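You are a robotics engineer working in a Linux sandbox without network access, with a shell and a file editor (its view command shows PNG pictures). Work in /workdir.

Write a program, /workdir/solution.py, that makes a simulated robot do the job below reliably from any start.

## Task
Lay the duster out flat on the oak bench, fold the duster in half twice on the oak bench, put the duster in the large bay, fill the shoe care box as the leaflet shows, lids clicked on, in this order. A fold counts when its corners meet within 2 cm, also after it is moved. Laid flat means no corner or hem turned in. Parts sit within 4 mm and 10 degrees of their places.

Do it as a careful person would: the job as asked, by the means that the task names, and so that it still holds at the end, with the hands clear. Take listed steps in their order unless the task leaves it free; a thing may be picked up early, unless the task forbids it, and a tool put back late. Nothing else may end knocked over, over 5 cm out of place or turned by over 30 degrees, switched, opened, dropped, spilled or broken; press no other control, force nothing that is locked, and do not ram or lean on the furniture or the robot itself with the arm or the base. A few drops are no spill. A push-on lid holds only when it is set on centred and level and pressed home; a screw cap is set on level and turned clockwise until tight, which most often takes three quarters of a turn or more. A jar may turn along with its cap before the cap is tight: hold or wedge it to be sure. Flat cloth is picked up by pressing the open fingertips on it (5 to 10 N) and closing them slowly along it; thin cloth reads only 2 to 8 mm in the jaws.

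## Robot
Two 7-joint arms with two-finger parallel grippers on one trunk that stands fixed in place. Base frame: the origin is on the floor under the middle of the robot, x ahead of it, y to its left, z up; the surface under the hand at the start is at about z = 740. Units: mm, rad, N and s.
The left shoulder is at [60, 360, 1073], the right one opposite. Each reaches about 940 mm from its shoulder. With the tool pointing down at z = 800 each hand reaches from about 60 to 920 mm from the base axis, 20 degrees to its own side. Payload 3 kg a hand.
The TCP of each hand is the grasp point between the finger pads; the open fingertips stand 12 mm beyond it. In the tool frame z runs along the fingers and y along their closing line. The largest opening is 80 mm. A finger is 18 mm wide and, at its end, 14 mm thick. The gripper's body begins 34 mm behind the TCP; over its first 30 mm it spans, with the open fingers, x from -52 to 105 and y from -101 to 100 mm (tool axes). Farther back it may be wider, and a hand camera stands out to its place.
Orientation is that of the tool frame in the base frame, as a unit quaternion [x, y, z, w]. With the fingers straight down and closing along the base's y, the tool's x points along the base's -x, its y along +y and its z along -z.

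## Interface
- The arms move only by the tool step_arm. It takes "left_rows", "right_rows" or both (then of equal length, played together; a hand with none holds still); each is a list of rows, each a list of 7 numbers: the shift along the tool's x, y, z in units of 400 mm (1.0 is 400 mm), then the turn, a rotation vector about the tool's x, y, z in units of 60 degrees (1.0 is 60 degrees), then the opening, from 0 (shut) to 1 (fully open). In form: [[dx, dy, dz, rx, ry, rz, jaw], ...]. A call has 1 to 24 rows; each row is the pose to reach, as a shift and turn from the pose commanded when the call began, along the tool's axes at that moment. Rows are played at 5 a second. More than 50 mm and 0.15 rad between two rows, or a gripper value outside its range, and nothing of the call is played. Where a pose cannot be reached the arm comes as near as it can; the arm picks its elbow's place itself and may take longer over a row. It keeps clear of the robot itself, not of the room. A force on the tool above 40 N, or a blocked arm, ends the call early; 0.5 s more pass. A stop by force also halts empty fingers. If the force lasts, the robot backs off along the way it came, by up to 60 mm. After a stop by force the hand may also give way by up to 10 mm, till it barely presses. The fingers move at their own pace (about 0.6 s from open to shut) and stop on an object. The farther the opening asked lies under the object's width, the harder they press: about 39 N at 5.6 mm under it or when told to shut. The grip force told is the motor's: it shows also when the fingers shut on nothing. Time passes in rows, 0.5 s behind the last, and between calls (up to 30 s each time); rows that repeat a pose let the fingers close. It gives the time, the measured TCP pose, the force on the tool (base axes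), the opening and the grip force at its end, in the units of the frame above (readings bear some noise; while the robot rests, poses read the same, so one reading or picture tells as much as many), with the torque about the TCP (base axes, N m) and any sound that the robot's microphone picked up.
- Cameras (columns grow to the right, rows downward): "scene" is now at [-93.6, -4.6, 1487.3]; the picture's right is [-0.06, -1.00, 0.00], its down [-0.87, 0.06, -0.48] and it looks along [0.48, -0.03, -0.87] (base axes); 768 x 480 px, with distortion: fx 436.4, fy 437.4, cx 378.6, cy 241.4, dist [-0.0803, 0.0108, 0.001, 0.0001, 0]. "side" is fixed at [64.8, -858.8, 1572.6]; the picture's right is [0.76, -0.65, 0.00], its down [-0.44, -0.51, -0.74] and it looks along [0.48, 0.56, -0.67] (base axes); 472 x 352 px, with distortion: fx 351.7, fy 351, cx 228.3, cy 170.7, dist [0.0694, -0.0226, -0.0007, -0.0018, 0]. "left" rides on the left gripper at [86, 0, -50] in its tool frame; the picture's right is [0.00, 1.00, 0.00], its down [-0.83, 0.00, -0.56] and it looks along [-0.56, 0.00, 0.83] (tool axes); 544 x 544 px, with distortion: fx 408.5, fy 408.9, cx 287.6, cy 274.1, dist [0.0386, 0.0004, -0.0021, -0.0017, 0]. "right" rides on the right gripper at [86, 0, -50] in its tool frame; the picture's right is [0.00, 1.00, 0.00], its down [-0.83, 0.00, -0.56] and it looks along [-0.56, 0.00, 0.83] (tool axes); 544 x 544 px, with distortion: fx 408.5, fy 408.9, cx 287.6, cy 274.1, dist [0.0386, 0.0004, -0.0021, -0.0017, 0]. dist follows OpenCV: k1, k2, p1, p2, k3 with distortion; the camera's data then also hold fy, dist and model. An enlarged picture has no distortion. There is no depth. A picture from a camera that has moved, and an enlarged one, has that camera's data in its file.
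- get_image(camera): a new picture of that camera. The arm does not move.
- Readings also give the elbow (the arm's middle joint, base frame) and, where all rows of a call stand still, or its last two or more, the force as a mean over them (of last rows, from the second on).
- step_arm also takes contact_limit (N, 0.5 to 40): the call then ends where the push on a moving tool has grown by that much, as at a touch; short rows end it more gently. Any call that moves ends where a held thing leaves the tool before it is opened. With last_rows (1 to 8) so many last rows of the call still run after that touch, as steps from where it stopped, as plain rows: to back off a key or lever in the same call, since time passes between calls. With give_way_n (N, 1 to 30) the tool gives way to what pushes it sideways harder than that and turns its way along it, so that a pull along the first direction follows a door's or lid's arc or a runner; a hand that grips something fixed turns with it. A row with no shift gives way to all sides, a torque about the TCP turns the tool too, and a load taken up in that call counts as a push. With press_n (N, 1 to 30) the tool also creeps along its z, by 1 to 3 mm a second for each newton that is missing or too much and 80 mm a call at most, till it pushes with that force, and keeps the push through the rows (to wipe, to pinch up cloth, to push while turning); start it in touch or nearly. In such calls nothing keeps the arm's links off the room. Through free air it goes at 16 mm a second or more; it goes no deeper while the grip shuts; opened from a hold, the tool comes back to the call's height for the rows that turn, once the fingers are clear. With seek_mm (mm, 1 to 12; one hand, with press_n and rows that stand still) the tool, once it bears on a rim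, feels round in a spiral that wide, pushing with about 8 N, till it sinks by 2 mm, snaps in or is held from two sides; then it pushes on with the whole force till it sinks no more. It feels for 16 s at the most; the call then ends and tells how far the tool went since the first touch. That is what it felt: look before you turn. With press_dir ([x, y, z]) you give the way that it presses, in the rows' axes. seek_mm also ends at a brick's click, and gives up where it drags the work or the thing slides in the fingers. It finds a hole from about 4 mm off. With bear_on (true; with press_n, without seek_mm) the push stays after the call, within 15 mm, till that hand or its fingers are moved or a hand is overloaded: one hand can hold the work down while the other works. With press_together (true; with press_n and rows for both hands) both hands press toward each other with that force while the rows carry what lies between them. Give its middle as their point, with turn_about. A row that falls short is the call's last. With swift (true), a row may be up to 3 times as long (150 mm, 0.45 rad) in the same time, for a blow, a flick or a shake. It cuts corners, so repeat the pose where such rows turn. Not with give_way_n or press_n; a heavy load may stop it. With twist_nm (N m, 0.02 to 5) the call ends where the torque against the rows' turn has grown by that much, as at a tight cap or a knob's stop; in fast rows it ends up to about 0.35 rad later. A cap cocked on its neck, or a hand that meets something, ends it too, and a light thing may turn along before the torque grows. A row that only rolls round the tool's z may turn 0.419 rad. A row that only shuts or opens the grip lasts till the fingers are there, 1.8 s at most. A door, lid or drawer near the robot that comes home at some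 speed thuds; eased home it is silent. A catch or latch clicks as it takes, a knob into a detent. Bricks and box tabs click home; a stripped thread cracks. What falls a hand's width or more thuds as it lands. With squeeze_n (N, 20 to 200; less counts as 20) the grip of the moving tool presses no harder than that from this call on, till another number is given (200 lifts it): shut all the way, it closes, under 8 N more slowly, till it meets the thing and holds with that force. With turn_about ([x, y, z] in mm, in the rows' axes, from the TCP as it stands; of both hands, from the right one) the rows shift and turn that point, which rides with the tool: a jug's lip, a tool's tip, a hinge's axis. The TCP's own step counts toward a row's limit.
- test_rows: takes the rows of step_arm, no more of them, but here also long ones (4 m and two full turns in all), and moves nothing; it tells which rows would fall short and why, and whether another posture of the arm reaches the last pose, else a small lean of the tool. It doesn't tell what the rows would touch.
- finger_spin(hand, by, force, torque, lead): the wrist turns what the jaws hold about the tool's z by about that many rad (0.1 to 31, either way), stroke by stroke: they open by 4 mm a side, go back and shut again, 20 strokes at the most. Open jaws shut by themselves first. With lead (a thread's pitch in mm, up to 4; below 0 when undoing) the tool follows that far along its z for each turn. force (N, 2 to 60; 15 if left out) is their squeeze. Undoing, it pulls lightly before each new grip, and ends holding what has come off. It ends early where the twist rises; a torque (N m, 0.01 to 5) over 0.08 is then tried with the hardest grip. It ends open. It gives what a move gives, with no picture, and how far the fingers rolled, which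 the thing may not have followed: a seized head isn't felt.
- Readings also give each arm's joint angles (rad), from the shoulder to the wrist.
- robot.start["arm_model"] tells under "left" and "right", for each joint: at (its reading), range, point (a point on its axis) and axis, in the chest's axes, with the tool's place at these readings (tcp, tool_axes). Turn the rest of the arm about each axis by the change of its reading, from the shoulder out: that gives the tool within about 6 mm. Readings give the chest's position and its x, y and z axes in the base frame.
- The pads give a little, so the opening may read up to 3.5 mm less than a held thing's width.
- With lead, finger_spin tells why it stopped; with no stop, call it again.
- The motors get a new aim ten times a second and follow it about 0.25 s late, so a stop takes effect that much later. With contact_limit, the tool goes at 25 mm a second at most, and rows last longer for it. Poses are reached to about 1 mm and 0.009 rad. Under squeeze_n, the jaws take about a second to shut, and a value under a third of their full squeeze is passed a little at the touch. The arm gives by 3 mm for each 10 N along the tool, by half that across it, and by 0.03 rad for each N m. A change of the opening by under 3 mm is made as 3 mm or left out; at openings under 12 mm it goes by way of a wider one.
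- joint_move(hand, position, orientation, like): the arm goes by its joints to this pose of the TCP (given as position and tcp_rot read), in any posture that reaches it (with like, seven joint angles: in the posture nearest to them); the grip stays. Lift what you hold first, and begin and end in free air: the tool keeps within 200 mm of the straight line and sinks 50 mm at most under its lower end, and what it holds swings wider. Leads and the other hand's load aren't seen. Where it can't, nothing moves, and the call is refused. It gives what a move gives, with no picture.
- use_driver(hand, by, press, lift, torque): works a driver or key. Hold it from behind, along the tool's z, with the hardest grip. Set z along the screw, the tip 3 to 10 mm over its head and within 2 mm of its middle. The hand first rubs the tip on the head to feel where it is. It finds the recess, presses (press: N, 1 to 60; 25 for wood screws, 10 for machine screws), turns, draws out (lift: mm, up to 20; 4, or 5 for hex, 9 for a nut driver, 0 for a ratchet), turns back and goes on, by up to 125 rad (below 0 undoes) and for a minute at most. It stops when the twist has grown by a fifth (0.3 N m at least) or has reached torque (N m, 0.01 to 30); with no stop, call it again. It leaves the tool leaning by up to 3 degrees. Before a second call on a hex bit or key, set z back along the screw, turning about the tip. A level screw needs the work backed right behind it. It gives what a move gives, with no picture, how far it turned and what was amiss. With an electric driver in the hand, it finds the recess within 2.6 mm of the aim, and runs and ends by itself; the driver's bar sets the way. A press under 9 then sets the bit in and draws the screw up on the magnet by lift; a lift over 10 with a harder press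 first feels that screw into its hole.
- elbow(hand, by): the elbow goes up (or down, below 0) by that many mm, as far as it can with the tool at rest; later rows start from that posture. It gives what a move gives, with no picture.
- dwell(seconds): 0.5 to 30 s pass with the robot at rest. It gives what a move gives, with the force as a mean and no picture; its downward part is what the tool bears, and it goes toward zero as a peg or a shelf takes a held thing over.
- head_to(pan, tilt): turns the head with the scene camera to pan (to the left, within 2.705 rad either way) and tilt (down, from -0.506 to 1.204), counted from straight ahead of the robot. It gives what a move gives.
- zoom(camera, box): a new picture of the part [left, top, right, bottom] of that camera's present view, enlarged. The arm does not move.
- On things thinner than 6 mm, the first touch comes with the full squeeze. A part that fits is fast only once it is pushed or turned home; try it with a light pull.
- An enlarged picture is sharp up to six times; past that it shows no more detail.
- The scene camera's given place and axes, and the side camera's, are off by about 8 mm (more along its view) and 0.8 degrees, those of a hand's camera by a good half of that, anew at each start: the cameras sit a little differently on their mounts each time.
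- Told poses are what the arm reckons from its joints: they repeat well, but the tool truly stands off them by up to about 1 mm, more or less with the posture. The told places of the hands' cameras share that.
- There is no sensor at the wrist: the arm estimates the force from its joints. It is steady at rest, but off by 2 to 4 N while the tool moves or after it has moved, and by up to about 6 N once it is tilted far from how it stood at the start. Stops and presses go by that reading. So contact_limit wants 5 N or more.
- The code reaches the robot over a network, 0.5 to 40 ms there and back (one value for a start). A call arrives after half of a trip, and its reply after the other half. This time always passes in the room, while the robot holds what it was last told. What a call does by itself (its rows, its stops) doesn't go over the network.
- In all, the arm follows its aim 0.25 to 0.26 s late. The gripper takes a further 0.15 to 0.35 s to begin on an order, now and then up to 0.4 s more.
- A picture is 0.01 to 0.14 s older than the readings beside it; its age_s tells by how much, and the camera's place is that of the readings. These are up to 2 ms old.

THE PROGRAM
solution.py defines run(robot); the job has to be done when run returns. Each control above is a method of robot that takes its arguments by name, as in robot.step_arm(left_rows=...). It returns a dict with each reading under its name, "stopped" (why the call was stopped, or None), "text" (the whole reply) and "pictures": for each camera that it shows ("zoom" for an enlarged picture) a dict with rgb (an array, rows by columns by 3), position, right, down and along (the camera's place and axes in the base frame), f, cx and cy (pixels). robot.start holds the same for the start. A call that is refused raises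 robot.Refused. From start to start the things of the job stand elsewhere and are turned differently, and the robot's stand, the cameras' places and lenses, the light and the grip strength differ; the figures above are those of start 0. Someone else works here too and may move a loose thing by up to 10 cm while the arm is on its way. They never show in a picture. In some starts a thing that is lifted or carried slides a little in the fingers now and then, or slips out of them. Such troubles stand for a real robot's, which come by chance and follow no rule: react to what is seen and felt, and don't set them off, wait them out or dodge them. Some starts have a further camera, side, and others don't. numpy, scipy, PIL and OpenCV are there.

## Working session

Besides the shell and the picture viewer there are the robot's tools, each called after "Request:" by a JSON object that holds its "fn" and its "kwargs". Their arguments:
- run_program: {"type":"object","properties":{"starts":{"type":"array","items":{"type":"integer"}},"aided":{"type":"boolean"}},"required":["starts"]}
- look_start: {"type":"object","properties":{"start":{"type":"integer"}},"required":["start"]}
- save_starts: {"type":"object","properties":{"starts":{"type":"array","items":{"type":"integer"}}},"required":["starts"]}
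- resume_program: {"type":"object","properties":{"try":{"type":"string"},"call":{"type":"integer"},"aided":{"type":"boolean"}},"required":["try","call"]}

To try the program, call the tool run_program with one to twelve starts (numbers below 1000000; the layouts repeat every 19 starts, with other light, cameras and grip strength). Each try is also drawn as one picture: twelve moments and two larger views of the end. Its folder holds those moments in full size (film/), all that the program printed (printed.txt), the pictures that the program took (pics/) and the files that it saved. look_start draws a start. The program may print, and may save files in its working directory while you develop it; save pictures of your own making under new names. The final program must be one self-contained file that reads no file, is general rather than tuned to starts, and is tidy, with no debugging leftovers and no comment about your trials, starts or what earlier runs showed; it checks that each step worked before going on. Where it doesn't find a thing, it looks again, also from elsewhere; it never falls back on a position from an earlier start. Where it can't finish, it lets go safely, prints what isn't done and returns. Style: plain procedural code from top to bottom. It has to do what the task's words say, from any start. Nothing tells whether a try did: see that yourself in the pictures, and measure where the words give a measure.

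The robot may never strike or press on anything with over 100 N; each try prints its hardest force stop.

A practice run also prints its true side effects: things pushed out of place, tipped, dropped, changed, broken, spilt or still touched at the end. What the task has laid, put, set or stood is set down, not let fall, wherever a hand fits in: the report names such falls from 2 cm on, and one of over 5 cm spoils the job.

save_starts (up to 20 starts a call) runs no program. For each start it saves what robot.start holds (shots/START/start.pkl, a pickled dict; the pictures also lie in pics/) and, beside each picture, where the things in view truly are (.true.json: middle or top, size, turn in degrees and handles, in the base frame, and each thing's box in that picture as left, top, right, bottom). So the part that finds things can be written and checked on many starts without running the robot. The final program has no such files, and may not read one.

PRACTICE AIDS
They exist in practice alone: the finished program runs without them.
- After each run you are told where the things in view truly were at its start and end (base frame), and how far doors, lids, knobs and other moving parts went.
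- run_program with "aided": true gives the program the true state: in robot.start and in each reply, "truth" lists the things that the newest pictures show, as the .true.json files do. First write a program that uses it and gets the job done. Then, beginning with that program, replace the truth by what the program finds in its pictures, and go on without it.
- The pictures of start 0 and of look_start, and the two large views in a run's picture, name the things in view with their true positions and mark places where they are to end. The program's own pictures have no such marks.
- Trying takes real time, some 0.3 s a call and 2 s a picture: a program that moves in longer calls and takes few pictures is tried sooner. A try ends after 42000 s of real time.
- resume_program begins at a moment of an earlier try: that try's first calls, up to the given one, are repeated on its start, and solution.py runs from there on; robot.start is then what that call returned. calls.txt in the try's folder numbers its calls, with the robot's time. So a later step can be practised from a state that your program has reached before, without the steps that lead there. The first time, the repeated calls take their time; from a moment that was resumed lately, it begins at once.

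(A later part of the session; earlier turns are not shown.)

```bash
cd /workdir && cat src/c_find.py
```

```text
# ---------------------------------------------------------------- the things

# The box in its own frame: x runs from the large bay to the trough, z counts from the bench.
WELLS = np.array([[72, y, 16] for y in (66, 0, -66)], float)
HOLES = np.array([[134, y, 36] for y in (83, -83)], float)
TROUGH = np.array([134, 0, 8], float)
BAY = np.array([-62, 0, 8], float)
TRAY_FLOOR = 5
BOX_RIM = frame(-160, 160, -105, 105, 36, 40)
WELL = ring(26.6, 0)
HOLE = np.vstack([ring(16.8, 0), ring(7.4, 0)])

# A part's pose is that of the middle of its top. The fingers open to 'jaw', reach 'depth' down from the top and
# shut on 'width'. 'carried' and 'seated' are the top's height over the bench on its way and in the box.
# A part looks the same after a turn by 'period'. A fallen dauber's pose is that of its head, facing from its stem.
PARTS = {
    'tin': SimpleNamespace(height=21, width=51, jaw=63, depth=10, carried=67, seated=29, period=0,
                           edges=np.vstack([ring(23.3, 0), ring(25.1, 0)])),
    'lid': SimpleNamespace(height=10, width=55, jaw=67, depth=8, carried=64, seated=31.5, period=0,
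                           edges=np.vstack([ring(18.3, 0), ring(21, 0), ring(27.3, 0)])),
    'brush': SimpleNamespace(height=37, width=38, jaw=52, depth=13, carried=83, seated=45, period=180, edges=np.vstack(
        [stroke((-53, y, -3), (53, y, -3), 20) for y in (-18.5, 18.5)]
        + [stroke((x, -13, -3), (x, 13, -3), 12) for x in (-59, 59)])),
    'dauber': SimpleNamespace(height=90, width=26, jaw=42, depth=22, carried=136, seated=98, period=0, edges=np.vstack(
        [ring(13.2, 0)] + [stroke((0, y, -2), (0, y, -10), 4) for y in (-13.3, 13.3)]
        + [stroke((0, y, -21), (0, y, -28), 4) for y in (-13.1, 13.1)]
        + [stroke((0, y, -44), (0, y, -60), 8) for y in (-6.8, 6.8)])),
    'fallen dauber': SimpleNamespace(height=26, width=26, jaw=42, depth=20, carried=72, period=360, edges=np.vstack(
        [stroke((8, y, -13), (-19, y, -14), 8) for y in (-13.4, 13.4)]
        + [stroke((-26, y, -15), (-77, y, -19), 12) for y in (-7.2, 7.2)]
        + [stroke((x, -6, -0.7), (x, 6, -0.7), 4) for x in (10, -9)])),
}


def from_box(points):
    """Points in the box's own frame."""
    return placed(np.reshape(points, (-1, 3)) - now.box[:3], [0, 0, 0, -now.box[3]]).reshape(np.shape(points))


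def home(name):
    """The pose in the box that a part of a kind and a colour is to have."""
    kind, colour = name
    place = TROUGH if kind == 'brush' else (now.holes if kind == 'dauber' else now.wells)[colour]
    return np.r_[placed(at(place, PARTS[kind].seated), now.box)[0], now.box[3] + 90]


def box_marks():
    """The round edges that the box shows as it is filled by now, each with its place in the box."""
    wells = {tuple(p[:2]): (WELL, p) for p in WELLS}
    for kind, colour in now.stowed:
        if kind in ('tin', 'lid'):
            p = now.wells[colour]
            wells[tuple(p[:2])] = (PARTS[kind].edges, at(p, PARTS[kind].seated))
    return list(wells.values()) + [(HOLE, p) for p in HOLES]


def box_edges():
    return np.vstack([model + [*p, 0, 0, 0] for model, p in box_marks()])


def floor_at(p):
    """How high above the bench a part at this place stands."""
    if (np.abs(from_box(p[:3]))[:2] < [160, 105]).all():
        return WELLS[0, 2]
    return TRAY_FLOOR * (cv2.pointPolygonTest(now.tray[:, :2].astype(np.float32), (float(p[0]), float(p[1])), False) > 0)


def at_height(pic, pose, z):
    """The pose at another height that looks the same from the camera."""
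    return np.r_[pose[:3] + (pose[:3] - pic['at']) * (z - pose[2]) / (pose[2] - pic['at'][2]), pose[3]]


def brush_likeness(pic, poses):
    """How much the picture shows a wooden back over black bristles at each pose."""
    back = tones_at(pic, placed(plane(-48, 49, -8, 9, 0, 16).reshape(-1, 3), poses))
    sides = frame(-50, 50, -13, 13, -29, 5)
    points = placed(sides[:, :3], poses)
    shown = np.maximum((placed(np.cross(sides[:, 3:], UP), poses, 0) * (pic['at'] - points)).sum(-1), 0) ** 2
    black = (shown * (tones_at(pic, points)[..., 0] < -1.2)).sum(-1) / (shown.sum(-1) + 1e-6)
    return black * ((back[..., 0] > -0.9) & (back[..., 1] > -0.08)).mean(-1)


def fallen_likeness(pic, poses):
    """How much the picture shows a black or cream head on a wooden stem at each pose."""
    head = tones_at(pic, placed(plane(-4, 7, -6, 7, -1, 4).reshape(-1, 3), poses))
    stem = tones_at(pic, placed(stroke((-24, 0, -8), (-76, 0, -12), 8)[:, :3], poses))
    return (head[..., 1] + 0.5 * head[..., 2] < -0.13).mean(-1) * (stem[..., 1] + 0.5 * stem[..., 2] > -0.05).mean(-1)


def spot(pic, kind, centre, reach, floor):
    """Likely poses of a kind of part that stands on a floor near a place, best first, with their agreement."""
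    part, k = PARTS[kind], pixels_per_mm(pic, centre)
    step = 3.0 if part.period else 2.0
    poses = grid([*centre[:2], BENCH + floor + part.height, 0], [reach, reach, 0, part.period / 2], [step, step, 1, 6])[:, :, 0]
    if kind == 'dauber':
        poses[..., 3] = np.degrees(np.arctan2(poses[..., 1] - pic['at'][1], poses[..., 0] - pic['at'][0]))
    scores = agreement(pic, part.edges[::2], poses, max(1.0, 0.45 * step * k))
    if part.period:
        likely = scores >= np.partition(scores.ravel(), -20000)[-20000]
        scores[likely] *= (brush_likeness if kind == 'brush' else fallen_likeness)(pic, poses[likely])
        scores[~likely] = 0
    best = np.argwhere(scores == ndimage.maximum_filter(scores, (5, 5, 5)))
    fits = [fit(pic, part.edges, poses[tuple(i)], (2, 2, 0, min(4, part.period)))
            for i in sorted(best, key=lambda i: -scores[tuple(i)])[:12] if scores[tuple(i)] >= 0.6 * scores.max()]
    found = []
    for pose, score in sorted(fits, key=lambda f: -f[1]):
        if kind == 'tin' and fit(pic, PARTS['lid'].edges, at_height(pic, pose, pose[2] - 11), (6, 6, 0, 0))[1] > score:
            continue
        if all(apart(pose, other) > 0.8 * part.width for other, _ in found):
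            found.append((pose, score))
    return found


def spot_box(pic, centre, reach):
    """The box's pose, from its three wells and two holes, and its agreement."""
    blur = max(1.0, pixels_per_mm(pic, centre))
    places = grid([*centre[:2], BENCH, 0], [reach, reach, 0, 0], [2, 2, 1, 1])[:, :, 0, 0]
    maps = [(agreement(pic, model[::len(model) // 32], places + [0, 0, p[2], 0], blur).astype(np.float32), p)
            for model, p in box_marks()]
    best = (-np.inf, None)
    for yaw in range(-180, 180, 2):
        total = 0
        for scores, p in maps:
            dx, dy, _ = placed(p - WELLS[1], [0, 0, 0, yaw])[0] / 2
            total = total + cv2.warpAffine(scores, np.float32([[1, 0, -dy], [0, 1, -dx]]), scores.shape[::-1])
        if total.max() > best[0]:
            best = (total.max(), np.r_[places.reshape(-1, 4)[total.argmax(), :3] - WELLS[1, 0] * unit(yaw), yaw])
    return fit(pic, box_edges(), best[1], (5, 5, 0, 2))


def find_box():
    """Notes anew where the box stands, unless that is where it stood."""
    for pic in views(now.box, 260):
        box, score = fit(pic, box_edges(), now.box, (4, 4, 0, 2))
        if score < 0.5:
            note_keep('b', pic)
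            box, score = max((box, score), spot_box(pic, now.box, 220), key=lambda found: found[1])
        if score < 0.55 or apart(box, now.box) > 2: note('box?', box - now.box, score)
        if score > 0.35:
            now.box = box if apart(box, now.box) > 3 or abs(box[3] - now.box[3]) > 1.5 else now.box
            return
    raise Stuck('the box is not in sight')


def shade(pic, pose, radius):
    """The tones of a round patch of a thing's top."""
    return np.median(tones_at(pic, placed(np.vstack([ring(radius, 0), ring(radius / 2, 0)])[:, :3], pose)), axis=0)


def colour_names(shades):
    """Names for two or three things of one kind, of which one is black, one cream and the third brown."""
    order = list(range(len(shades)))
    names = {order.pop(int(np.argmax([s[1] for s in shades]))): 'brown'} if len(shades) == 3 else {}
    names.update(zip(sorted(order, key=lambda i: shades[i][0]), ('black', 'cream')))
    return [names[i] for i in range(len(shades))]


def colour_of(pic, kind, pose):
    bright, red, yellow = shade(pic, pose, 0.3 * PARTS[kind].width)
    return 'brown' if kind == 'brush' or red + 0.5 * yellow > -0.13 else 'cream' if bright > 0.22 else 'black'


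def largest_patch(mask):
    labels, count = ndimage.label(mask)
    return labels == 1 + np.bincount(labels.ravel(), minlength=count + 2)[1:].argmax()


def find_tray():
    """Points along the rim of the green tray."""
    points = plane(300, 950, -50, 750, BENCH + 10, 2)
    bright, red, yellow = np.moveaxis(ndimage.median_filter(tones_at(now.view, points), (3, 3, 1)), -1, 0)
    green = largest_patch(ndimage.binary_opening((red < -0.15) & (yellow - red > 0.08) & (bright > -1.2)))
    if green.sum() < 4000:
        raise Stuck('the tray is not in sight')
    (x, y), (a, b), yaw = cv2.minAreaRect(points[green][:, :2].astype(np.float32))
    return placed(frame(2 - a / 2, a / 2 - 2, 2 - b / 2, b / 2 - 2, 12, 50)[:, :3], [x, y, BENCH, yaw])


def find_edge():
    """How far ahead the bench begins: where the oak ends on the way from the tray to the robot."""
    points = plane(120, now.tray[:, 0].mean(), -220, 160, BENCH, 2)
    bright, red, yellow = np.moveaxis(tones_at(now.view, points), -1, 0)
    oak = ((bright > -0.45) & (red > -0.1) & (yellow > -0.2)).mean(1)
    rise = np.convolve(oak, np.r_[np.ones(5), -np.ones(5)] / 5, 'valid')
    edges = np.flatnonzero((rise > 0.5) & (rise == ndimage.maximum_filter1d(rise, 11)))
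    if not len(edges):
        raise Stuck("the bench's edge is not in sight")
    return points[edges[-1] + 5, 0, 0]


def find_leaflet():
    """The front of the white leaflet's foot, half way along it."""
    points = plane(now.edge + 280, now.edge + 700, -560, 460, BENCH, 2)
    bright, red, yellow = np.moveaxis(ndimage.median_filter(tones_at(now.view, points), (3, 3, 1)), -1, 0)
    white = (bright > -0.7) & (red + yellow < -0.2) & (yellow - red < 0.04)
    white = largest_patch(ndimage.binary_opening(ndimage.binary_closing(white, iterations=2), iterations=3))
    columns = np.flatnonzero(white.sum(0) > 10)
    if len(columns) < 100:
        raise Stuck('the leaflet is not in sight')
    foot = points[white.argmax(0)[columns], columns]
    return np.array([np.percentile(foot[:, 0], 10) - 2, foot[:, 1].mean(), BENCH])


def solve_mount(pics, marks, seen, loose):
    """The camera's mount, and the marks' places (trusted to 'loose' mm), that best explain where they were seen."""
    def misses(x):
        moved = marks + x[6:].reshape(-1, 3)
        cameras = [aligned(pic, x[:6]) for pic in pics]
        errors = [(project(cameras[i], moved[j]) - uv) / pixels_per_mm(cameras[i], moved[j]) for i, j, uv in seen]
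        return np.r_[np.ravel(errors) / 0.2, x[:3] / 8, x[3:6] / 0.015, (moved - marks).ravel() / np.tile([loose, loose, 0.3], len(marks))]

    scale = np.r_[1, 1, 1, 0.003, 0.003, 0.003, np.ones(marks.size)]
    result = least_squares(misses, np.zeros(6 + marks.size), loss='soft_l1', x_scale=scale)
    note('mount', result.x[:3], np.degrees(result.x[3:6]) * 10, len(seen), 'err', 20 * np.abs(result.fun[:2 * len(seen)]).mean())
    return result.x[:6], marks + result.x[6:].reshape(-1, 3)


def sightings(pics, marks, models, reach):
    """(picture, mark, pixel) for each round mark that a picture shows near where it is expected."""
    seen = []
    for i, pic in enumerate(pics):
        for j, (mark, model) in enumerate(zip(marks, models)):
            if in_view(pic, model[:, :3] + mark).mean() > 0.8:
                pose, score = fit(pic, model, np.r_[mark, 0], (reach, reach, 0, 0))
                if score > 0.5:
                    seen.append((i, j, project(pic, pose[:3])))
    return seen


def calibrate(hand, pics, marks, models):
    """Sets a hand camera's mount from its views of round marks, and gives the marks' true places."""
    shifts = grid([0, 0, 0, 0], [50, 50, 0, 0], [2, 2, 1, 1]).reshape(-1, 4)
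    whole = np.vstack([model[::2] + [*mark, 0, 0, 0] for mark, model in zip(marks, models)])
    marks = marks + shifts[agreement(pics[0], whole, shifts, 2.0).argmax(), :3]
    for reach in (16, 2):
        seen = sightings([aligned(pic, now.mount[hand]) for pic in pics], marks, models, reach)
        if len({i for i, _, _ in seen}) < 3 or len(seen) < 10:
            raise Stuck('the %s camera does not show enough to be calibrated' % hand)
        now.mount[hand], marks = solve_mount(pics, marks, seen, 10)
    return marks


def find_parts(pic, kind, count, centre):
    found = spot(pic, kind, centre, 190, TRAY_FLOOR)
    note('spot', kind, [int(100 * s) for _, s in found[:count + 1]])
    if len(found) < count or found[count - 1][1] < 0.35:
        raise Stuck('not every %s is in sight' % kind)
    return [pose for pose, _ in found[:count]]


def look_at_bench():
    """Notes anew where the tray, the leaflet and the box stand."""
    now.view = picture('scene')
    now.tray, now.leaflet = find_tray(), find_leaflet()
    find_box()


def find_part(name):
    """Looks all round the place where a part was last; a dauber may be found standing or fallen."""
    colour, last = name[1], now.parts.pop(name)
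    kinds = ('dauber', 'fallen dauber') if 'dauber' in name[0] else name[:1]
    for pic in views(last, 210):
        found = [(score, kind, pose) for kind in kinds for pose, score in spot(pic, kind, last, 150, floor_at(last))
                 if score > (0.3 if kind == 'fallen dauber' else 0.47) and colour_of(pic, kind, pose) == colour]
        note('search', name, last, found, [truth(kind, pose) for _, kind, pose in found[:1]])
        note_keep('p', dict(pic, last=last, colour=colour))
        if found:
            _, kind, pose = max(found, key=lambda one: one[0])
            now.parts[kind, colour] = at_height(pic, pose, BENCH + floor_at(pose) + PARTS[kind].height)
            return
    raise Stuck('the %s %s is not in sight' % name[::-1])


def look_around():
    """Notes anew where everything stands that someone may have moved."""
    park(*HANDS)
    look_at_bench()
    pic = close_up(now.tray.mean(0), 200)
    for name, pose in list(now.parts.items()):
        pose, score = fit(pic, PARTS[name[0]].edges, pose, (2, 2, 0, 0))
        if score < 0.47 or colour_of(pic, name[0], pose) != name[1]:
            note('doubt', name, score, shade(pic, pose, 10))
            find_part(name)


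def survey(pan, tilt):
    """Calibrates the three cameras on the tins, the lids and the box, and notes where everything stands."""
    park(*HANDS)
    now.reading = now.robot.head_to(pan=pan, tilt=tilt)
    now.view = picture('scene')
    centre = find_tray().mean(0)
    views = [close_up(centre, 200), close_up([600, -370], 300)]
    rounds = find_parts(views[0], 'tin', 3, centre) + find_parts(views[0], 'lid', 3, centre)
    box, score = spot_box(views[1], [650, -370, BENCH], 260)
    note('box', box, score)
    if score < 0.35:
        raise Stuck('the box is not in sight')
    marks = {'left': np.array(rounds)[:, :3], 'right': placed(np.vstack([WELLS, HOLES]), box)}
    models = {'left': [PARTS['tin'].edges] * 3 + [PARTS['lid'].edges] * 3, 'right': [WELL] * 3 + [HOLE] * 2}
    rough = np.vstack([marks[hand] for hand in HANDS])

    # Turning each hand about its own upright axis, at two heights, shows where that axis lies in its pictures.
    pics = {hand: [] for hand in HANDS}
    for height, heading in ((270, 0), (270, -75), (145, -75), (145, 0), (145, 75), (270, 75)):
        over = {'left': marks['left'].mean(0), 'right': marks['right'][1]}
        travel({hand: [(at(over[hand], BENCH + height), facing(heading), 80)] for hand in HANDS})
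        for hand in HANDS:
            pics[hand].append(picture(hand))
    for hand in HANDS:
        marks[hand] = calibrate(hand, pics[hand], marks[hand], models[hand])
    park(*HANDS)
    seen = [(int(j >= 6), j, project(views[int(j >= 6)], mark)) for j, mark in enumerate(rough)]
    seen[6:] = [(1, 6 + j, uv) for _, j, uv in sightings(views[1:], rough[6:], models['right'], 2)]
    now.mount['scene'], _ = solve_mount(views, np.vstack([marks[hand] for hand in HANDS]), seen, 0.7)

    now.view = picture('scene')
    now.tray = find_tray()
    now.edge = find_edge()
    now.leaflet = find_leaflet()
    now.duster = np.array([now.edge + 200, now.leaflet[1], BENCH])
    shades = {hand: [] for hand in HANDS}
    for hand in HANDS:
        for j, mark in enumerate(marks[hand]):
            looks = [aligned(pic, now.mount[hand]) for pic in pics[hand][:2] + pics[hand][-1:]]
            shades[hand].append(min((shade(pic, np.r_[mark, 0], 14) for pic in looks if in_view(pic, mark, 30)),
                                    key=lambda s: s[0]))
    yaw = bearing(marks['right'][3] - marks['right'][4]) - 90
    now.box = np.r_[at(marks['right'].mean(0) - placed(np.vstack([WELLS, HOLES]), [0, 0, 0, yaw]).mean(0), BENCH), yaw]
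    now.wells = dict(zip(colour_names(shades['right'][:3]), WELLS))
    now.holes = dict(zip(colour_names(shades['right'][3:]), HOLES))
    now.parts = {}
    for kind, some in (('tin', slice(0, 3)), ('lid', slice(3, 6))):
        for colour, mark in zip(colour_names(shades['left'][some]), marks['left'][some]):
            now.parts[kind, colour] = np.r_[mark, 0]
    view = close_up(now.tray.mean(0), 200)
    now.parts['brush', 'brown'] = find_parts(view, 'brush', 1, now.tray.mean(0))[0]
    daubers = find_parts(view, 'dauber', 2, now.tray.mean(0))
    for colour, pose in zip(colour_names([shade(view, pose, 9) for pose in daubers]), daubers):
        now.parts['dauber', colour] = pose
    note('found', now.box, list(now.wells), list(now.holes), {k: v.round(1).tolist() for k, v in now.parts.items()})
```

```bash
cd /workdir && cat dev/hook.py; cat src/b_see.py src/d_outline.py
```

```text
import os, re, sys, time, json, pickle, traceback
_log = open('log.txt', 'w')
_t0 = time.time()
NAME = {'tin': 'polish tin', 'lid': 'polish lid', 'brush': 'shining brush', 'dauber': 'polish dauber', 'fallen dauber': 'polish dauber'}
def _fmt(x):
    if isinstance(x, np.ndarray): x = x.tolist()
    if isinstance(x, (float, np.floating)): return ('%.2f' if abs(x) < 1 else '%.1f') % x
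    if isinstance(x, (list, tuple)): return '[' + ','.join(_fmt(v) for v in x) + ']'
    return str(x)
def note(*a):
    _log.write('%d|%.0f ' % (_dev.calls, _dev.time) + ' '.join(_fmt(x) for x in a) + '\n'); _log.flush()
_dev = SimpleNamespace(calls=0, time=0, truth=[], pics=0)
def startno():
    m = re.search(r'start(\d+)', os.getcwd())
    return int(m.group(1)) if m else int(os.environ.get('MOCK', 0))
def true_things(name): return [x for x in _dev.truth if x['name'] == NAME.get(name, name)]
def truth(kind, near):
    t = true_things(kind)
    if not t: return ''
    t = min(t, key=lambda x: apart(x['centre'], near))
    return 'true-est ' + _fmt([t['centre'][0] - near[0], t['centre'][1] - near[1], t['foot_top_z'][1] - near[2]]) + ' tilt %s' % t['tilt']
def truth_box(pose, found):
    t = true_things('shoe care box')
    if not t: return ''
    p = placed(from_box(pose[:3]), [*t[0]['centre'][:2], BENCH, wrap(t[0]['yaw'] + 90, now.box[3], 180)])[0]
    return 'true-est ' + _fmt((p - found[:3])[:2])
class _Wrap:
    def __init__(s, robot): s._r = robot; s.start = robot.start; s.Refused = robot.Refused
    def __getattr__(s, name):
        def call(**kw):
            r = getattr(s._r, name)(**kw); _dev.calls += 1; _dev.time = r.get('time', _dev.time)
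            if r.get('pictures'):
                _dev.pics += 1
                t = r.get('truth'); _dev.truth = (t['things'] if isinstance(t, dict) else t) or []
            elif name != 'test_rows':
                extra = [l for l in r['text'].split('\n') if l and not l.startswith(('left_', 'right_', 'time', 'chest', 'head', 'left joints', 'right joints', 'stops so far')) and 'as much as was asked' not in l]
                if extra: note('  TEXT', ' / '.join(e[:230] for e in extra))
            return r
        return call
def note_save():
    pickle.dump({k: v for k, v in vars(now).items() if k not in ('robot', 'reading')}, open('state_%03d.pkl' % _dev.calls, 'wb'))
def _load(robot, f):
    vars(now).update(pickle.load(open('/workdir/runs/' + f, 'rb'))); now.robot, now.reading = robot, robot.start
def _begin(robot):
    now.robot, now.reading, now.stowed, now.sideways = robot, robot.start, [], []
    now.turn = {hand: rotation(hand) for hand in HANDS}; now.jaw = {hand: 80 for hand in HANDS}
    now.mount = {camera: np.zeros(6) for camera in ('left', 'right', 'scene')}
def note_keep(name, pic):
    d = {k: v for k, v in pic.items() if isinstance(k, str)}; d['truth'] = _dev.truth
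    pickle.dump(d, open('my_%03d%s.pkl' % (_dev.calls, name), 'wb'))
def note_corner(tag, p):
    d = true_things('duster')
    if not d: return note('corner', tag, p)
    c = np.array(d[0]['own_corners']); near = [i for i in range(4) if apart(c[i], p) < 40]
    note('corner', tag, p, 'true-est', ['c%d' % i + _fmt((c[i] - p).round().astype(int)) for i in near])
def _layers(d):
    c = np.array(d[0]['own_corners'], float)
    return c[[1, 2, 3, 0]] if _dev.side < 0 else c[[2, 1, 0, 3]]   # top, bottom, second, third
def _cloth():
    d = true_things('duster')
    if not d: return ''
    c = np.array(d[0]['own_corners']); pairs = [(i, j) for i in range(4) for j in range(i)]
    far = max(np.linalg.norm(c[i] - c[j]) for i, j in pairs); flat = max(apart(c[i], c[j]) for i, j in pairs); l = _layers(d)
    m = [1, -_dev.side, 1]
    if far < 80: return 'SPREAD %.0f/%.0f' % (far, flat) + _fmt((placed(l[:3] - l[3], [0, 0, 0, -_dev.yaw]) * m).round().astype(int)) + ' z%d' % l[3][2]
    if d[0]['lies_open'] < 0.6 and apart(c[0], c[1]) < 70: return 'FOLD1 L' + _fmt(placed(c[1] - c[0], [0, 0, 0, -_dev.yaw])[0].round().astype(int)) + ' R' + _fmt(placed(c[2] - c[3], [0, 0, 0, -_dev.yaw])[0].round().astype(int)) + _fmt(c[[0, 3], 2].astype(int))
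    return 'OPEN %s ' % d[0]['lies_open'] + _fmt(c.astype(int))
_dev.yaw = 0; _dev.side = 1
def note_sheet(s):
    if s is not None: _dev.yaw = s.yaw
    note(_cloth(), s and (s.sides.round().astype(int), round(s.stray), round(s.yaw)))
def note_cloth(tag):
    note_keep('d', close_up(now.duster, 240)); note(tag, _cloth())
def note_hand(hand, tag):
    note_keep(hand[0], picture(hand)); d = true_things('duster')
    if d:
        c = np.array(d[0]['own_corners']); p = at(position(hand), BENCH)
        c = _layers(d); note(tag, ['TB23'[i] + _fmt(((c[i] - p) * [1, -_dev.side, 1]).round().astype(int)) for i in (0, 3, 2, 1) if apart(c[i], p) < 185])
def note_drop(hand, name, way):
    if (hand, *name) in _dev.drop:
        _dev.drop.remove((hand, *name)); p = at(position(hand), way[0][0][2]); share = 0.45 + 0.1 * (variant() % 5)
        a, b = p + (way[0][0] - p) * share, p + (way[0][0] - p) * (share + 0.2)
        go({hand: [(p, None, None), (a, None, None), (b, None, 40)]}, step=25); note('DROP', hand, name); way[:] = [(b, now.turn[hand], None)]
def note_aim(name, offset):
    if not _dev.truth: return
    note_keep('a', picture('right')); t, b = true_things(name[0]), true_things('shoe care box')
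    if not t or not b: return
    t = min(t, key=lambda x: np.linalg.norm(np.array(x['centre']) - position('right')))
    g = placed(from_box(home(name)[:3]), [*b[0]['centre'][:2], BENCH, wrap(b[0]['yaw'] + 90, now.box[3], 180)])[0]
    top = position('right') + rotation('right').apply(offset)
    note('AIM', name[0], placed([t['centre'][0] - g[0], t['centre'][1] - g[1], t['foot_top_z'][1] - top[2]], [0, 0, 0, -heading_of('right')])[0], 'tilt', t['tilt'], 'side', np.median(now.sideways or [0]))
_dev.drop = []
def variant(): return STARTS.index(startno()) if startno() in globals().get('STARTS', []) else 0
_run = globals().get('run')
def print(*a): note('PRINT', *a)
def run(robot):
    try: (globals().get('main') or _run)(_Wrap(robot))
    except Exception:
        note(traceback.format_exc())
    note('END real', time.time() - _t0)


# ---------------------------------------------------------------- pictures and edge models

def aligned(pic, mount):
    """A picture with its camera's place corrected by a shift and a turn along the camera's own axes."""
    axes = np.array([pic['right'], pic['down'], pic['along']], float).T
    return dict(pic, at=pic['position'] + axes @ mount[:3], axes=axes @ Rot.from_rotvec(mount[3:]).as_matrix())


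def picture(camera):
    return aligned(now.robot.get_image(camera=camera)['pictures'][camera], now.mount[camera])


def close_up(centre, radius):
    """The head camera's enlarged view of a round patch of the bench."""
    height, width = now.view['rgb'].shape[:2]
    uv = project(now.view, np.vstack([ring(radius, BENCH + z, *centre[:2])[:, :3] for z in (0, 60)]))
    size = np.array([width, height])
    half = size * min(0.5, (np.ptp(uv, axis=0) / size).max() / 2)
    middle = np.clip((uv.min(0) + uv.max(0)) / 2, half, size - half)
    reply = now.robot.zoom(camera='scene', box=np.r_[middle - half, middle + half].tolist())
    return aligned(reply['pictures']['zoom'], now.mount['scene'])


def views(centre, radius):
    """Pictures of a patch of the bench: from the head, again with the free hands aside, then from one of them."""
    yield close_up(centre, radius)
    free = [hand for hand in HANDS if now.jaw[hand] > 0]
    park(*free)
    yield close_up(centre, 1.4 * radius)
    hand = min(free, key=lambda hand: apart(SHOULDER[hand], centre))
    travel({hand: [(at(centre, BENCH + 330), facing(0, -25), None)]})
    yield picture(hand)


def project(pic, points):
    c = (np.asarray(points) - pic['at']) @ pic['axes']
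    depth = np.maximum(c[..., 2], 1.0)
    x, y = np.clip(c[..., 0] / depth, -1.5, 1.5), np.clip(c[..., 1] / depth, -1.5, 1.5)
    if 'dist' in pic:
        k1, k2, p1, p2, k3 = pic['dist']
        r2 = x * x + y * y
        k = 1 + r2 * (k1 + r2 * (k2 + r2 * k3))
        x, y = x * k + 2 * p1 * x * y + p2 * (r2 + 2 * x * x), y * k + p1 * (r2 + 2 * y * y) + 2 * p2 * x * y
    return np.stack([pic['f'] * x + pic['cx'], pic.get('fy', pic['f']) * y + pic['cy']], -1)


def sample(image, uv):
    uv = np.asarray(uv, np.float32)
    flat = uv.reshape(-1, 2)
    values = cv2.remap(image, np.pad(flat, ((0, -len(flat) % 1024), (0, 0))).reshape(-1, 1024, 2), None,
                       cv2.INTER_LINEAR)
    return values.reshape(-1, *image.shape[2:])[:len(flat)].reshape(uv.shape[:-1] + image.shape[2:])


def tones(rgb):
    """Brightness, redness and yellowness on a log scale."""
    red, green, blue = np.moveaxis(np.log(rgb.astype(np.float32) + 8), -1, 0)
    return np.stack([green, red - green, green - blue], -1)


def tones_at(pic, points):
    """The tones at points in the room, counted from those of the oak in the same picture."""
    if 'oak' not in pic:
        t = tones(pic['rgb'][::3, ::3]).reshape(-1, 3)
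        oak = ((t > [4.2, 0.02, 0.08]) & (t < [5.5, 0.36, 0.42])).all(1)
        pic['oak'] = np.median(t[oak] if oak.any() else t, axis=0)
    return tones(sample(pic['rgb'], project(pic, points))) - pic['oak']


def plane(x0, x1, y0, y1, z, step):
    """Points of a level plane, in rows of equal x."""
    return np.stack(np.meshgrid(np.arange(x0, x1, step), np.arange(y0, y1, step), [z], indexing='ij'), -1)[:, :, 0]


def in_view(pic, points, margin=0):
    uv = project(pic, points)
    return ((uv >= margin) & (uv < np.array(pic['rgb'].shape[1::-1]) - 1 - margin)).all(-1)


def pixels_per_mm(pic, p):
    return pic['f'] / np.linalg.norm(np.asarray(p)[:3] - pic['at'])


def edge_field(pic, blur):
    """Squared colour gradients of a picture: their mean over all directions, and how they vary with it."""
    blur = round(blur, 1)
    if blur not in pic:
        image = cv2.GaussianBlur(np.log(pic['rgb'].astype(np.float32) + 25), (0, 0), blur)
        gx, gy = (cv2.Sobel(image, -1, i, 1 - i, ksize=1) * blur for i in (1, 0))
        pic[blur] = np.dstack([v.mean(2) / 2 for v in (gx * gx + gy * gy, gx * gx - gy * gy, 2 * gx * gy)])
    return pic[blur]


def ring(radius, z, x=0.0, y=0.0, n=32):
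    """A model's round edge: rows of a point and the edge's direction there."""
    a = np.arange(n) * 2 * np.pi / n
    return np.stack([x + radius * np.cos(a), y + radius * np.sin(a), z + 0 * a, -np.sin(a), np.cos(a), 0 * a], 1)


def stroke(p, q, n):
    """A model's straight edge."""
    p, way = np.array(p, float), np.subtract(q, p)
    return np.array([[*(p + way * (i + 0.5) / n), *(way / np.linalg.norm(way))] for i in range(n)])


def frame(x0, x1, y0, y1, z, n):
    corners = [(x0, y0, z), (x1, y0, z), (x1, y1, z), (x0, y1, z)]
    return np.vstack([stroke(corners[i - 1], corners[i], n) for i in range(4)])


def edge_strength(pic, model, poses, blur):
    """The picture's gradient across and along the model's edges, at each point and for each pose."""
    points = placed(model[:, :3], poses)
    uv = project(pic, points)
    tu, tv = np.moveaxis(project(pic, points + placed(model[:, 3:], poses, 0)) - uv, -1, 0)
    mean, straight, slanted = np.moveaxis(sample(edge_field(pic, blur), uv), -1, 0)
    along = (straight * (tu * tu - tv * tv) + 2 * slanted * tu * tv) / (tu * tu + tv * tv + 1e-9)
    return np.sqrt(np.maximum(mean - along, 0)), np.sqrt(np.maximum(mean + along, 0))


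def agreement(pic, model, poses, blur):
    """For each pose, about the share of the model's edges that the picture shows."""
    flat = np.reshape(poses, (-1, 4))
    scores = []
    for some in np.array_split(flat, len(flat) * len(model) // 100000 + 1):
        across, along = edge_strength(pic, model, some, blur)
        scores.append(((across - along) / (across + along + 0.03)).mean(-1))
    return np.concatenate(scores).reshape(np.shape(poses)[:-1])


def fit(pic, model, pose, reach):
    """The model's best pose within reach of a guess, and its agreement."""
    k = pixels_per_mm(pic, pose)
    steps = np.array([1, 1, 1.5, 57 / np.hypot(model[:, 0], model[:, 1]).max()]) * max(1.0, 1 / k)
    poses = grid(pose, reach, steps).reshape(-1, 4)
    pose = poses[agreement(pic, model, poses, max(1.0, 0.6 * k)).argmax()]
    for _ in range(4):
        poses = grid(pose, steps * np.sign(reach), steps / 2).reshape(-1, 4)
        pose = poses[np.sqrt(edge_strength(pic, model, poses, max(1.0, 0.3 * k))[0]).mean(-1).argmax()]
        steps = steps / 2
    return pose, float(agreement(pic, model, pose, max(1.0, 0.4 * k)))


# ---------------------------------------------------------------- seeing the duster

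DUSTER = 294.0  # the length of its hems


def orange(pic, points):
    """Above zero where a point has the duster's colour: pinker than oak in its sheen, deeper in its folds."""
    bright, red, yellow = np.moveaxis(tones_at(pic, points), -1, 0)
    sheen = red - 0.2 * yellow + 0.25 * bright - 0.045
    deep = (red + 0.4 * yellow + 0.38 * np.maximum(bright, -1.0) - 0.25) / 3
    overexposed = np.where(bright + red + pic['oak'][:2].sum() > 5.53, (yellow - 0.1) / 2, -1)
    return np.where(in_view(pic, points), np.clip(np.max([sheen, deep, overexposed], axis=0), -0.06, 0.3), -0.06)


def behind_box(pic, points):
    rim_high = points + (pic['at'] - points) * (BENCH + 36 - points[..., 2:]) / (pic['at'][2] - points[..., 2:])
    return np.any([(np.abs(from_box(p))[..., :2] < [163, 108]).all(-1) for p in (points, rim_high)], axis=0)


def cloth_mask(pic, points, strict):
    """Where the duster shows. Strictly, a sharp edge has to part it from wood that is tinted by its light."""
    score = orange(pic, points)
    mask = ndimage.gaussian_filter(np.minimum(score, 0.06), 0.8) > 0
    if not strict or mask.sum() < 2500:
        return mask
    score = ndimage.gaussian_filter(score, 1.0)
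    sure = ndimage.binary_erosion(score > 0.35 * np.percentile(score[mask], 70), iterations=2)
    seeds = np.where(sure, 2, ndimage.binary_erosion(score < -0.01, border_value=1)).astype(np.int32)
    colours = cv2.GaussianBlur(tones_at(pic, points), (0, 0), 0.7) * [50, 260, 120] + [128, 60, 80]
    return cv2.watershed(np.clip(colours, 0, 255).astype(np.uint8), seeds) == 2


def outline(pic, centre, reach, z=2.0, strict=False, beside_box=True):
    """The duster's outline as it shows on a level plane: a point for each mm, anticlockwise; else None."""
    points = plane(centre[0] - reach, centre[0] + reach, centre[1] - reach, centre[1] + reach, BENCH + z, 1)
    disc = cv2.getStructuringElement(cv2.MORPH_ELLIPSE, (7, 7))
    mask = cloth_mask(pic, points, strict)
    mask[[0, -1]] = mask[:, [0, -1]] = False
    if beside_box:
        mask &= ~behind_box(pic, points)
    mask = ndimage.binary_fill_holes(cv2.morphologyEx(mask.astype(np.uint8), cv2.MORPH_CLOSE, disc)).astype(np.uint8)
    core = largest_patch(cv2.morphologyEx(mask, cv2.MORPH_OPEN, disc, iterations=3)).astype(np.uint8)
    if core.sum() < 2500:
        return None
    mask &= cv2.dilate(core, disc, iterations=5)
    rim = max(cv2.findContours(mask, cv2.RETR_EXTERNAL, cv2.CHAIN_APPROX_NONE)[0], key=len)[:, 0]
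    rim = ndimage.gaussian_filter1d(points[rim[:, 1], rim[:, 0]], 1.0, axis=0, mode='wrap')
    along = np.r_[0, np.cumsum(np.linalg.norm(np.diff(rim, axis=0), axis=1))]
    return np.stack([np.interp(np.arange(along[-1]), along, v) for v in rim.T], 1)


def line_through(points):
    """A point and the direction of the straight line that most of the points follow, in their order."""
    dx, dy, x, y = cv2.fitLine(points[:, :2].astype(np.float32), cv2.DIST_L1, 0, 0.01, 0.001)[:, 0]
    way = np.array([dx, dy, 0.0])
    return np.array([x, y, points[0, 2]], float), way * np.sign(way @ (points[-1] - points[0]))


def crossing(a, b):
    (p, u), (q, v) = a, b
    return p + u * np.cross(q - p, v)[2] / np.cross(u, v)[2]


def hem(rim, p, way, begin, end, within=20):
    """The line that an outline follows near a stretch of the line from p along a bearing; else None."""
    along, across = (rim - p) @ unit(way), (rim - p) @ unit(way + 90)
    aligned_with = np.abs((np.roll(rim, -3, 0) - np.roll(rim, 3, 0)) @ unit(way)) > 4.5
    near = np.flatnonzero((along > begin) & (along < end) & (np.abs(across) < within) & aligned_with)
    return line_through(rim[near[np.argsort(along[near])]]) if len(near) > 0.45 * (end - begin) else None


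def corner_seen(hand, p, ways, begin=10, end=70):
    """Where two hems cross in a hand's picture that should leave p along these bearings; else None."""
    pic = picture(hand)
    note_keep(hand[0], pic)
    rim = outline(pic, p, 130, strict=True)
    if rim is None:
        return None
    rim = rim[in_view(pic, rim, 6)]
    close = rim[np.linalg.norm((rim - p)[:, :2], axis=1) < 60]
    if not len(close):
        return None
    p = close[(close @ (unit(ways[0]) + unit(ways[1]))).argmin()]
    lines = [hem(rim, p, way, begin, end, 24) for way in ways]
    if any(line is None for line in lines):
        return None
    p = crossing(*((line[0], unit(way)) for line, way in zip(lines, ways)))
    note_corner(hand, p)
    return p if in_view(pic, p, 14) else None


def tips(rim):
    """An outline's points that may be corners, with the bearings of their hems and how far from square they are."""
    ahead, behind = np.roll(rim, -14, 0) - rim, rim - np.roll(rim, 14, 0)
    bend = np.degrees(np.arctan2(np.cross(behind, ahead)[:, 2], (behind * ahead).sum(1)))
    found = []
    for i in np.flatnonzero((bend > 50) & (bend == ndimage.maximum_filter1d(bend, 25, mode='wrap'))):
        sides = [np.take(rim, i + way * np.arange(4, 26), 0, mode='wrap') for way in (1, -1)]
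        lines = [line_through(side) for side in sides]
        angle = wrap(bearing(lines[1][1]) - bearing(lines[0][1]), 180)
        if 35 < angle < 135 and apart(crossing(*lines), rim[i]) < 7:
            crooked = sum(np.abs(np.cross(side - p, way)[:, 2]).mean() for side, (p, way) in zip(sides, lines))
            found.append(SimpleNamespace(
                at=crossing(*lines), hems=[bearing(way) for _, way in lines], inward=bearing(lines[0][1]) + angle / 2,
                flaw=abs(angle - 90) / 15 + 2 * crooked + apart(crossing(*lines), rim[i]) / 2))
    return found


def sheet(rim, yaw=0.0):
    """An outline as four straight sides, anticlockwise from the near right corner for one who faces along yaw.

    Gives the corners, the sides' lengths and how far the outline strays from them; None if it has no such sides.
    """
    middle, size, turn = cv2.minAreaRect(rim[:, :2].astype(np.float32))
    yaw = wrap(turn, yaw, 90)
    size = np.array(size[::-1] if round((yaw - turn) / 90) % 2 else size)
    rough = placed(np.c_[size / 2 * [[-1, -1], [1, -1], [1, 1], [-1, 1]], np.zeros(4)], [*middle, rim[0, 2], yaw])
    lines = [hem(rim, rough[i], yaw + 90 * i, 0.12 * size[i % 2], 0.88 * size[i % 2]) for i in range(4)]
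    if any(line is None for line in lines):
        return None
    corners = np.array([crossing(lines[i - 1], lines[i]) for i in range(4)])
    inside = np.min([np.cross(way, rim - p)[:, 2] for p, way in lines], axis=0)
    return SimpleNamespace(
        corners=corners, middle=corners.mean(0), stray=float(np.abs(inside).max()),
        sides=np.array([apart(corners[i], corners[i - 3]) for i in range(4)]),
        yaw=yaw + np.mean([wrap(bearing(way) - yaw - 90 * i) for i, (_, way) in enumerate(lines)]))


def look_at_duster(z=2.0):
    """A picture and the duster's outline in it, looked for where it was last and then all round."""
    for pic, reach in zip(views(now.duster, 240), (240, 330, 330)):
        rim = outline(pic, now.duster, reach, z)
        note_keep('s', pic)
        if rim is not None and np.abs(rim - now.duster)[:, :2].max() < reach - 4:
            now.duster = (rim.min(0) + rim.max(0)) / 2
            return pic, rim
    raise Stuck('the duster is not in sight')


def folded_as(length, width, z, yaw=0.0):
    """The duster's four sides if it lies on the bench as a rectangle of about this size and height; else None."""
    look_at_bench()
    pic, rim = look_at_duster(z)
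    for rim in (rim, outline(pic, now.duster, 240, z, strict=True)):
        shape = None if rim is None else sheet(rim, yaw)
        note_sheet(shape)
        if shape and np.abs(shape.sides - [length, width] * 2).max() < 3 + 4 * z and shape.stray < 5 + 2.5 * z:
            return shape
    return None


def duster_in_bay():
    """Whether the duster shows as a small square within the bay's walls."""
    bay = placed(BAY, now.box)[0]
    for pic in views(bay, 240):
        rim = outline(pic, bay, 220, 16, strict=True, beside_box=False)
        note_keep('s', pic)
        if rim is not None:
            rim = from_box(rim) - BAY
            note('bay', _cloth(), rim.min(0)[:2], rim.max(0)[:2])
            if (np.abs(rim[:, :2]) < [102, 108]).all() and np.ptp(rim[:, :2], axis=0).min() > 115:
                return True
    return False
```

```bash
cd /workdir && cat dev/cl.sh; dev/cl.sh 053 | cut -c1-200 | head -150
```

```text
#!/bin/bash
# usage: cl.sh run [extra pattern] [from pattern] [width]: compact cloth log
for d in $(ls -d /workdir/runs/$1_start* | sort -V); do echo -n "== ${d##*start}: "; sed -n "/${3:-.}/,/=====/p" $d/log.txt | grep -E "SPREAD|FOLD1|OPEN|PRINT S|pinched|Error|box moved|stopped|${2:-zzz}" | sed -E 's/^[0-9]*\|[0-9]* //; s/\.0+\b//g' | sed -E 's/pinched \[\[(right|left),\[[^]]*,([0-9.]*)\],([0-9.]*)\]\]/P\1 z\2 o\3/; s/pinched .*\],([0-9.]*)\],.*\],([0-9.]*)\]\]/P \1 \2/; s/OPEN ([0-9.]*) \[\[.*\]\] /OPEN \1 /; s/\[\[[123][0-9]*,[0-9]*,[0-9]*,[0-9]*\],/(/; s/  TEXT stopped in row ([0-9]*) \((.*) hand\): (.{14}).*/STOP \2 \3/; s/\[74.,74.\]//; s/ z7[45][0-9] / /; s/SPREAD /S/' | awk '{printf "%s; ", $0} END {print ""}' | cut -c1-${4:-900}; done
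== 209: Pleft z756.1 o1.9; Pright z754.3 o2.5; OPEN 0.99 (5,1]; STOP left the force on t; P 2.5 1.9; FOLD1 L[-4,-1,13] R[1,-2,2] (7,0]; FOLD1 L[1,-5,13] R[2,1,3] (6,0]; P 5 4.9; S30/30[[3,-1,1],[-11,1
== 210: Pleft z756.3 o2.2; Pright o2.3; OPEN 0.98 (9,-4]; P 2.3 2; FOLD1 L[-2,0,14] R[-3,-9,0] (5,-4]; FOLD1 L[-1,-3,14] R[10,-4,1] (7,0]; P 5.2 4; S21/21[[3,0,1],[-18,-1,0],[0,9,0]] (7,1]; S21/21[[3,
== 211: Pleft z755.9 o1.9; Pright z753.9 o2.4; OPEN 0.99 (6,2]; P 2.4 2.4; FOLD1 L[-6,0,12] R[-2,-4,1] (5,1]; FOLD1 L[0,-7,12] R[5,-2,1] (7,0]; P 6.5 5.1; S32/32[[-1,0,2],[-29,-14,0],[-4,-7,0]] (10,-3
== 212: Pleft z756.2 o1.7; Pright z753.3 o2.5; OPEN 0.99 (6,1]; P 2.5 2; FOLD1 L[-4,3,12] R[5,0,0] (6,0]; FOLD1 L[-3,-5,11] R[0,4,0] (10,0]; P 2.8 4.2; OPEN 0.33 None; OPEN 0.33 None; PRINT Stopped th
== 213: Pleft z756.1 o2.9; Pright z753.9 o6.8; OPEN 0.75 None; OPEN 0.75 None; PRINT Stopped the duster does not lie flat; 
== 214: Pleft z756.3 o2; Pright z753.4 o2.6; OPEN 0.99 (7,1]; P 2.6 3.8; FOLD1 L[-6,5,12] R[5,-1,0] (7,-1]; FOLD1 L[-5,-7,12] R[1,5,0] (12,-1]; P 3.8 4.1; S58/58[[-25,-31,-2],[-55,-18,-2],[-35,-34,-2]
== 215: Pleft z756.7 o1.8; Pright z754.1 o2.6; OPEN 0.99 (5,1]; P 2.3 1.8; FOLD1 L[-6,3,12] R[0,-2,1] (5,-3]; FOLD1 L[-3,-7,12] R[1,0,1] (6,0]; P 4.2 4.2; S40/40[[-21,-17,-2],[-40,-2,-2],[0,1,-2]] (11
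== 216: Pleft z755.9 o1.9; Pright z753.8 o2.4; OPEN 0.98 (5,0]; P 2.4 1.9; FOLD1 L[-9,5,12] R[6,0,0] (8,-3]; FOLD1 L[-5,-9,12] R[0,6,0] (12,-1]; P 6.2 2.9; S20/20[[-3,-6,0],[-7,-12,-3],[2,-20,-2]] (7,
== 218: Pleft z755.9 o1.8; Pright z754.2 o2.6; OPEN 0.99 (7,1]; P 2.4 2; FOLD1 L[-8,2,12] R[-2,-2,2] (6,-1]; FOLD1 L[-3,-8,12] R[2,-1,3] (7,0]; P 4 4.8; S45/45[[-2,2,4],[-45,-1,0],[-5,-7,0]] (7,-3]; S
== 220: Pleft z756.1 o1.7; Pright z753.5 o2.2; OPEN 0.99 (8,0]; STOP left the force on t; P 2.2 2; FOLD1 L[-1,-4,9] R[-1,-10,0] (5,-1]; FOLD1 L[3,-2,8] R[10,-1,0][750,741] (4,0]; P 9.5 2; S38/38[[0,-8
== 221: Pleft z756.6 o1.9; Pright z753.4 o2.5; OPEN 0.99 (7,1]; P 2.5 1.9; FOLD1 L[-5,0,13] R[3,-3,0] (4,1]; FOLD1 L[-1,-6,12] R[3,4,0] (8,0]; P 6.5 4.2; S18/18[[2,-4,0],[-6,5,0],[11,8,0]] (4,4]; S18/
== 224: Pleft z756.4 o0; Pleft z756.2 o1.7; Pright o2.5; OPEN 1 (6,-3]; P 2.5 1.9; FOLD1 L[-3,3,12] R[4,-1,0] (7,-2]; FOLD1 L[-3,-4,12] R[-1,5,0] (10,-1]; P 4.2 3.6; S25/25[[-13,-15,0],[-19,-16,-3],[-
```

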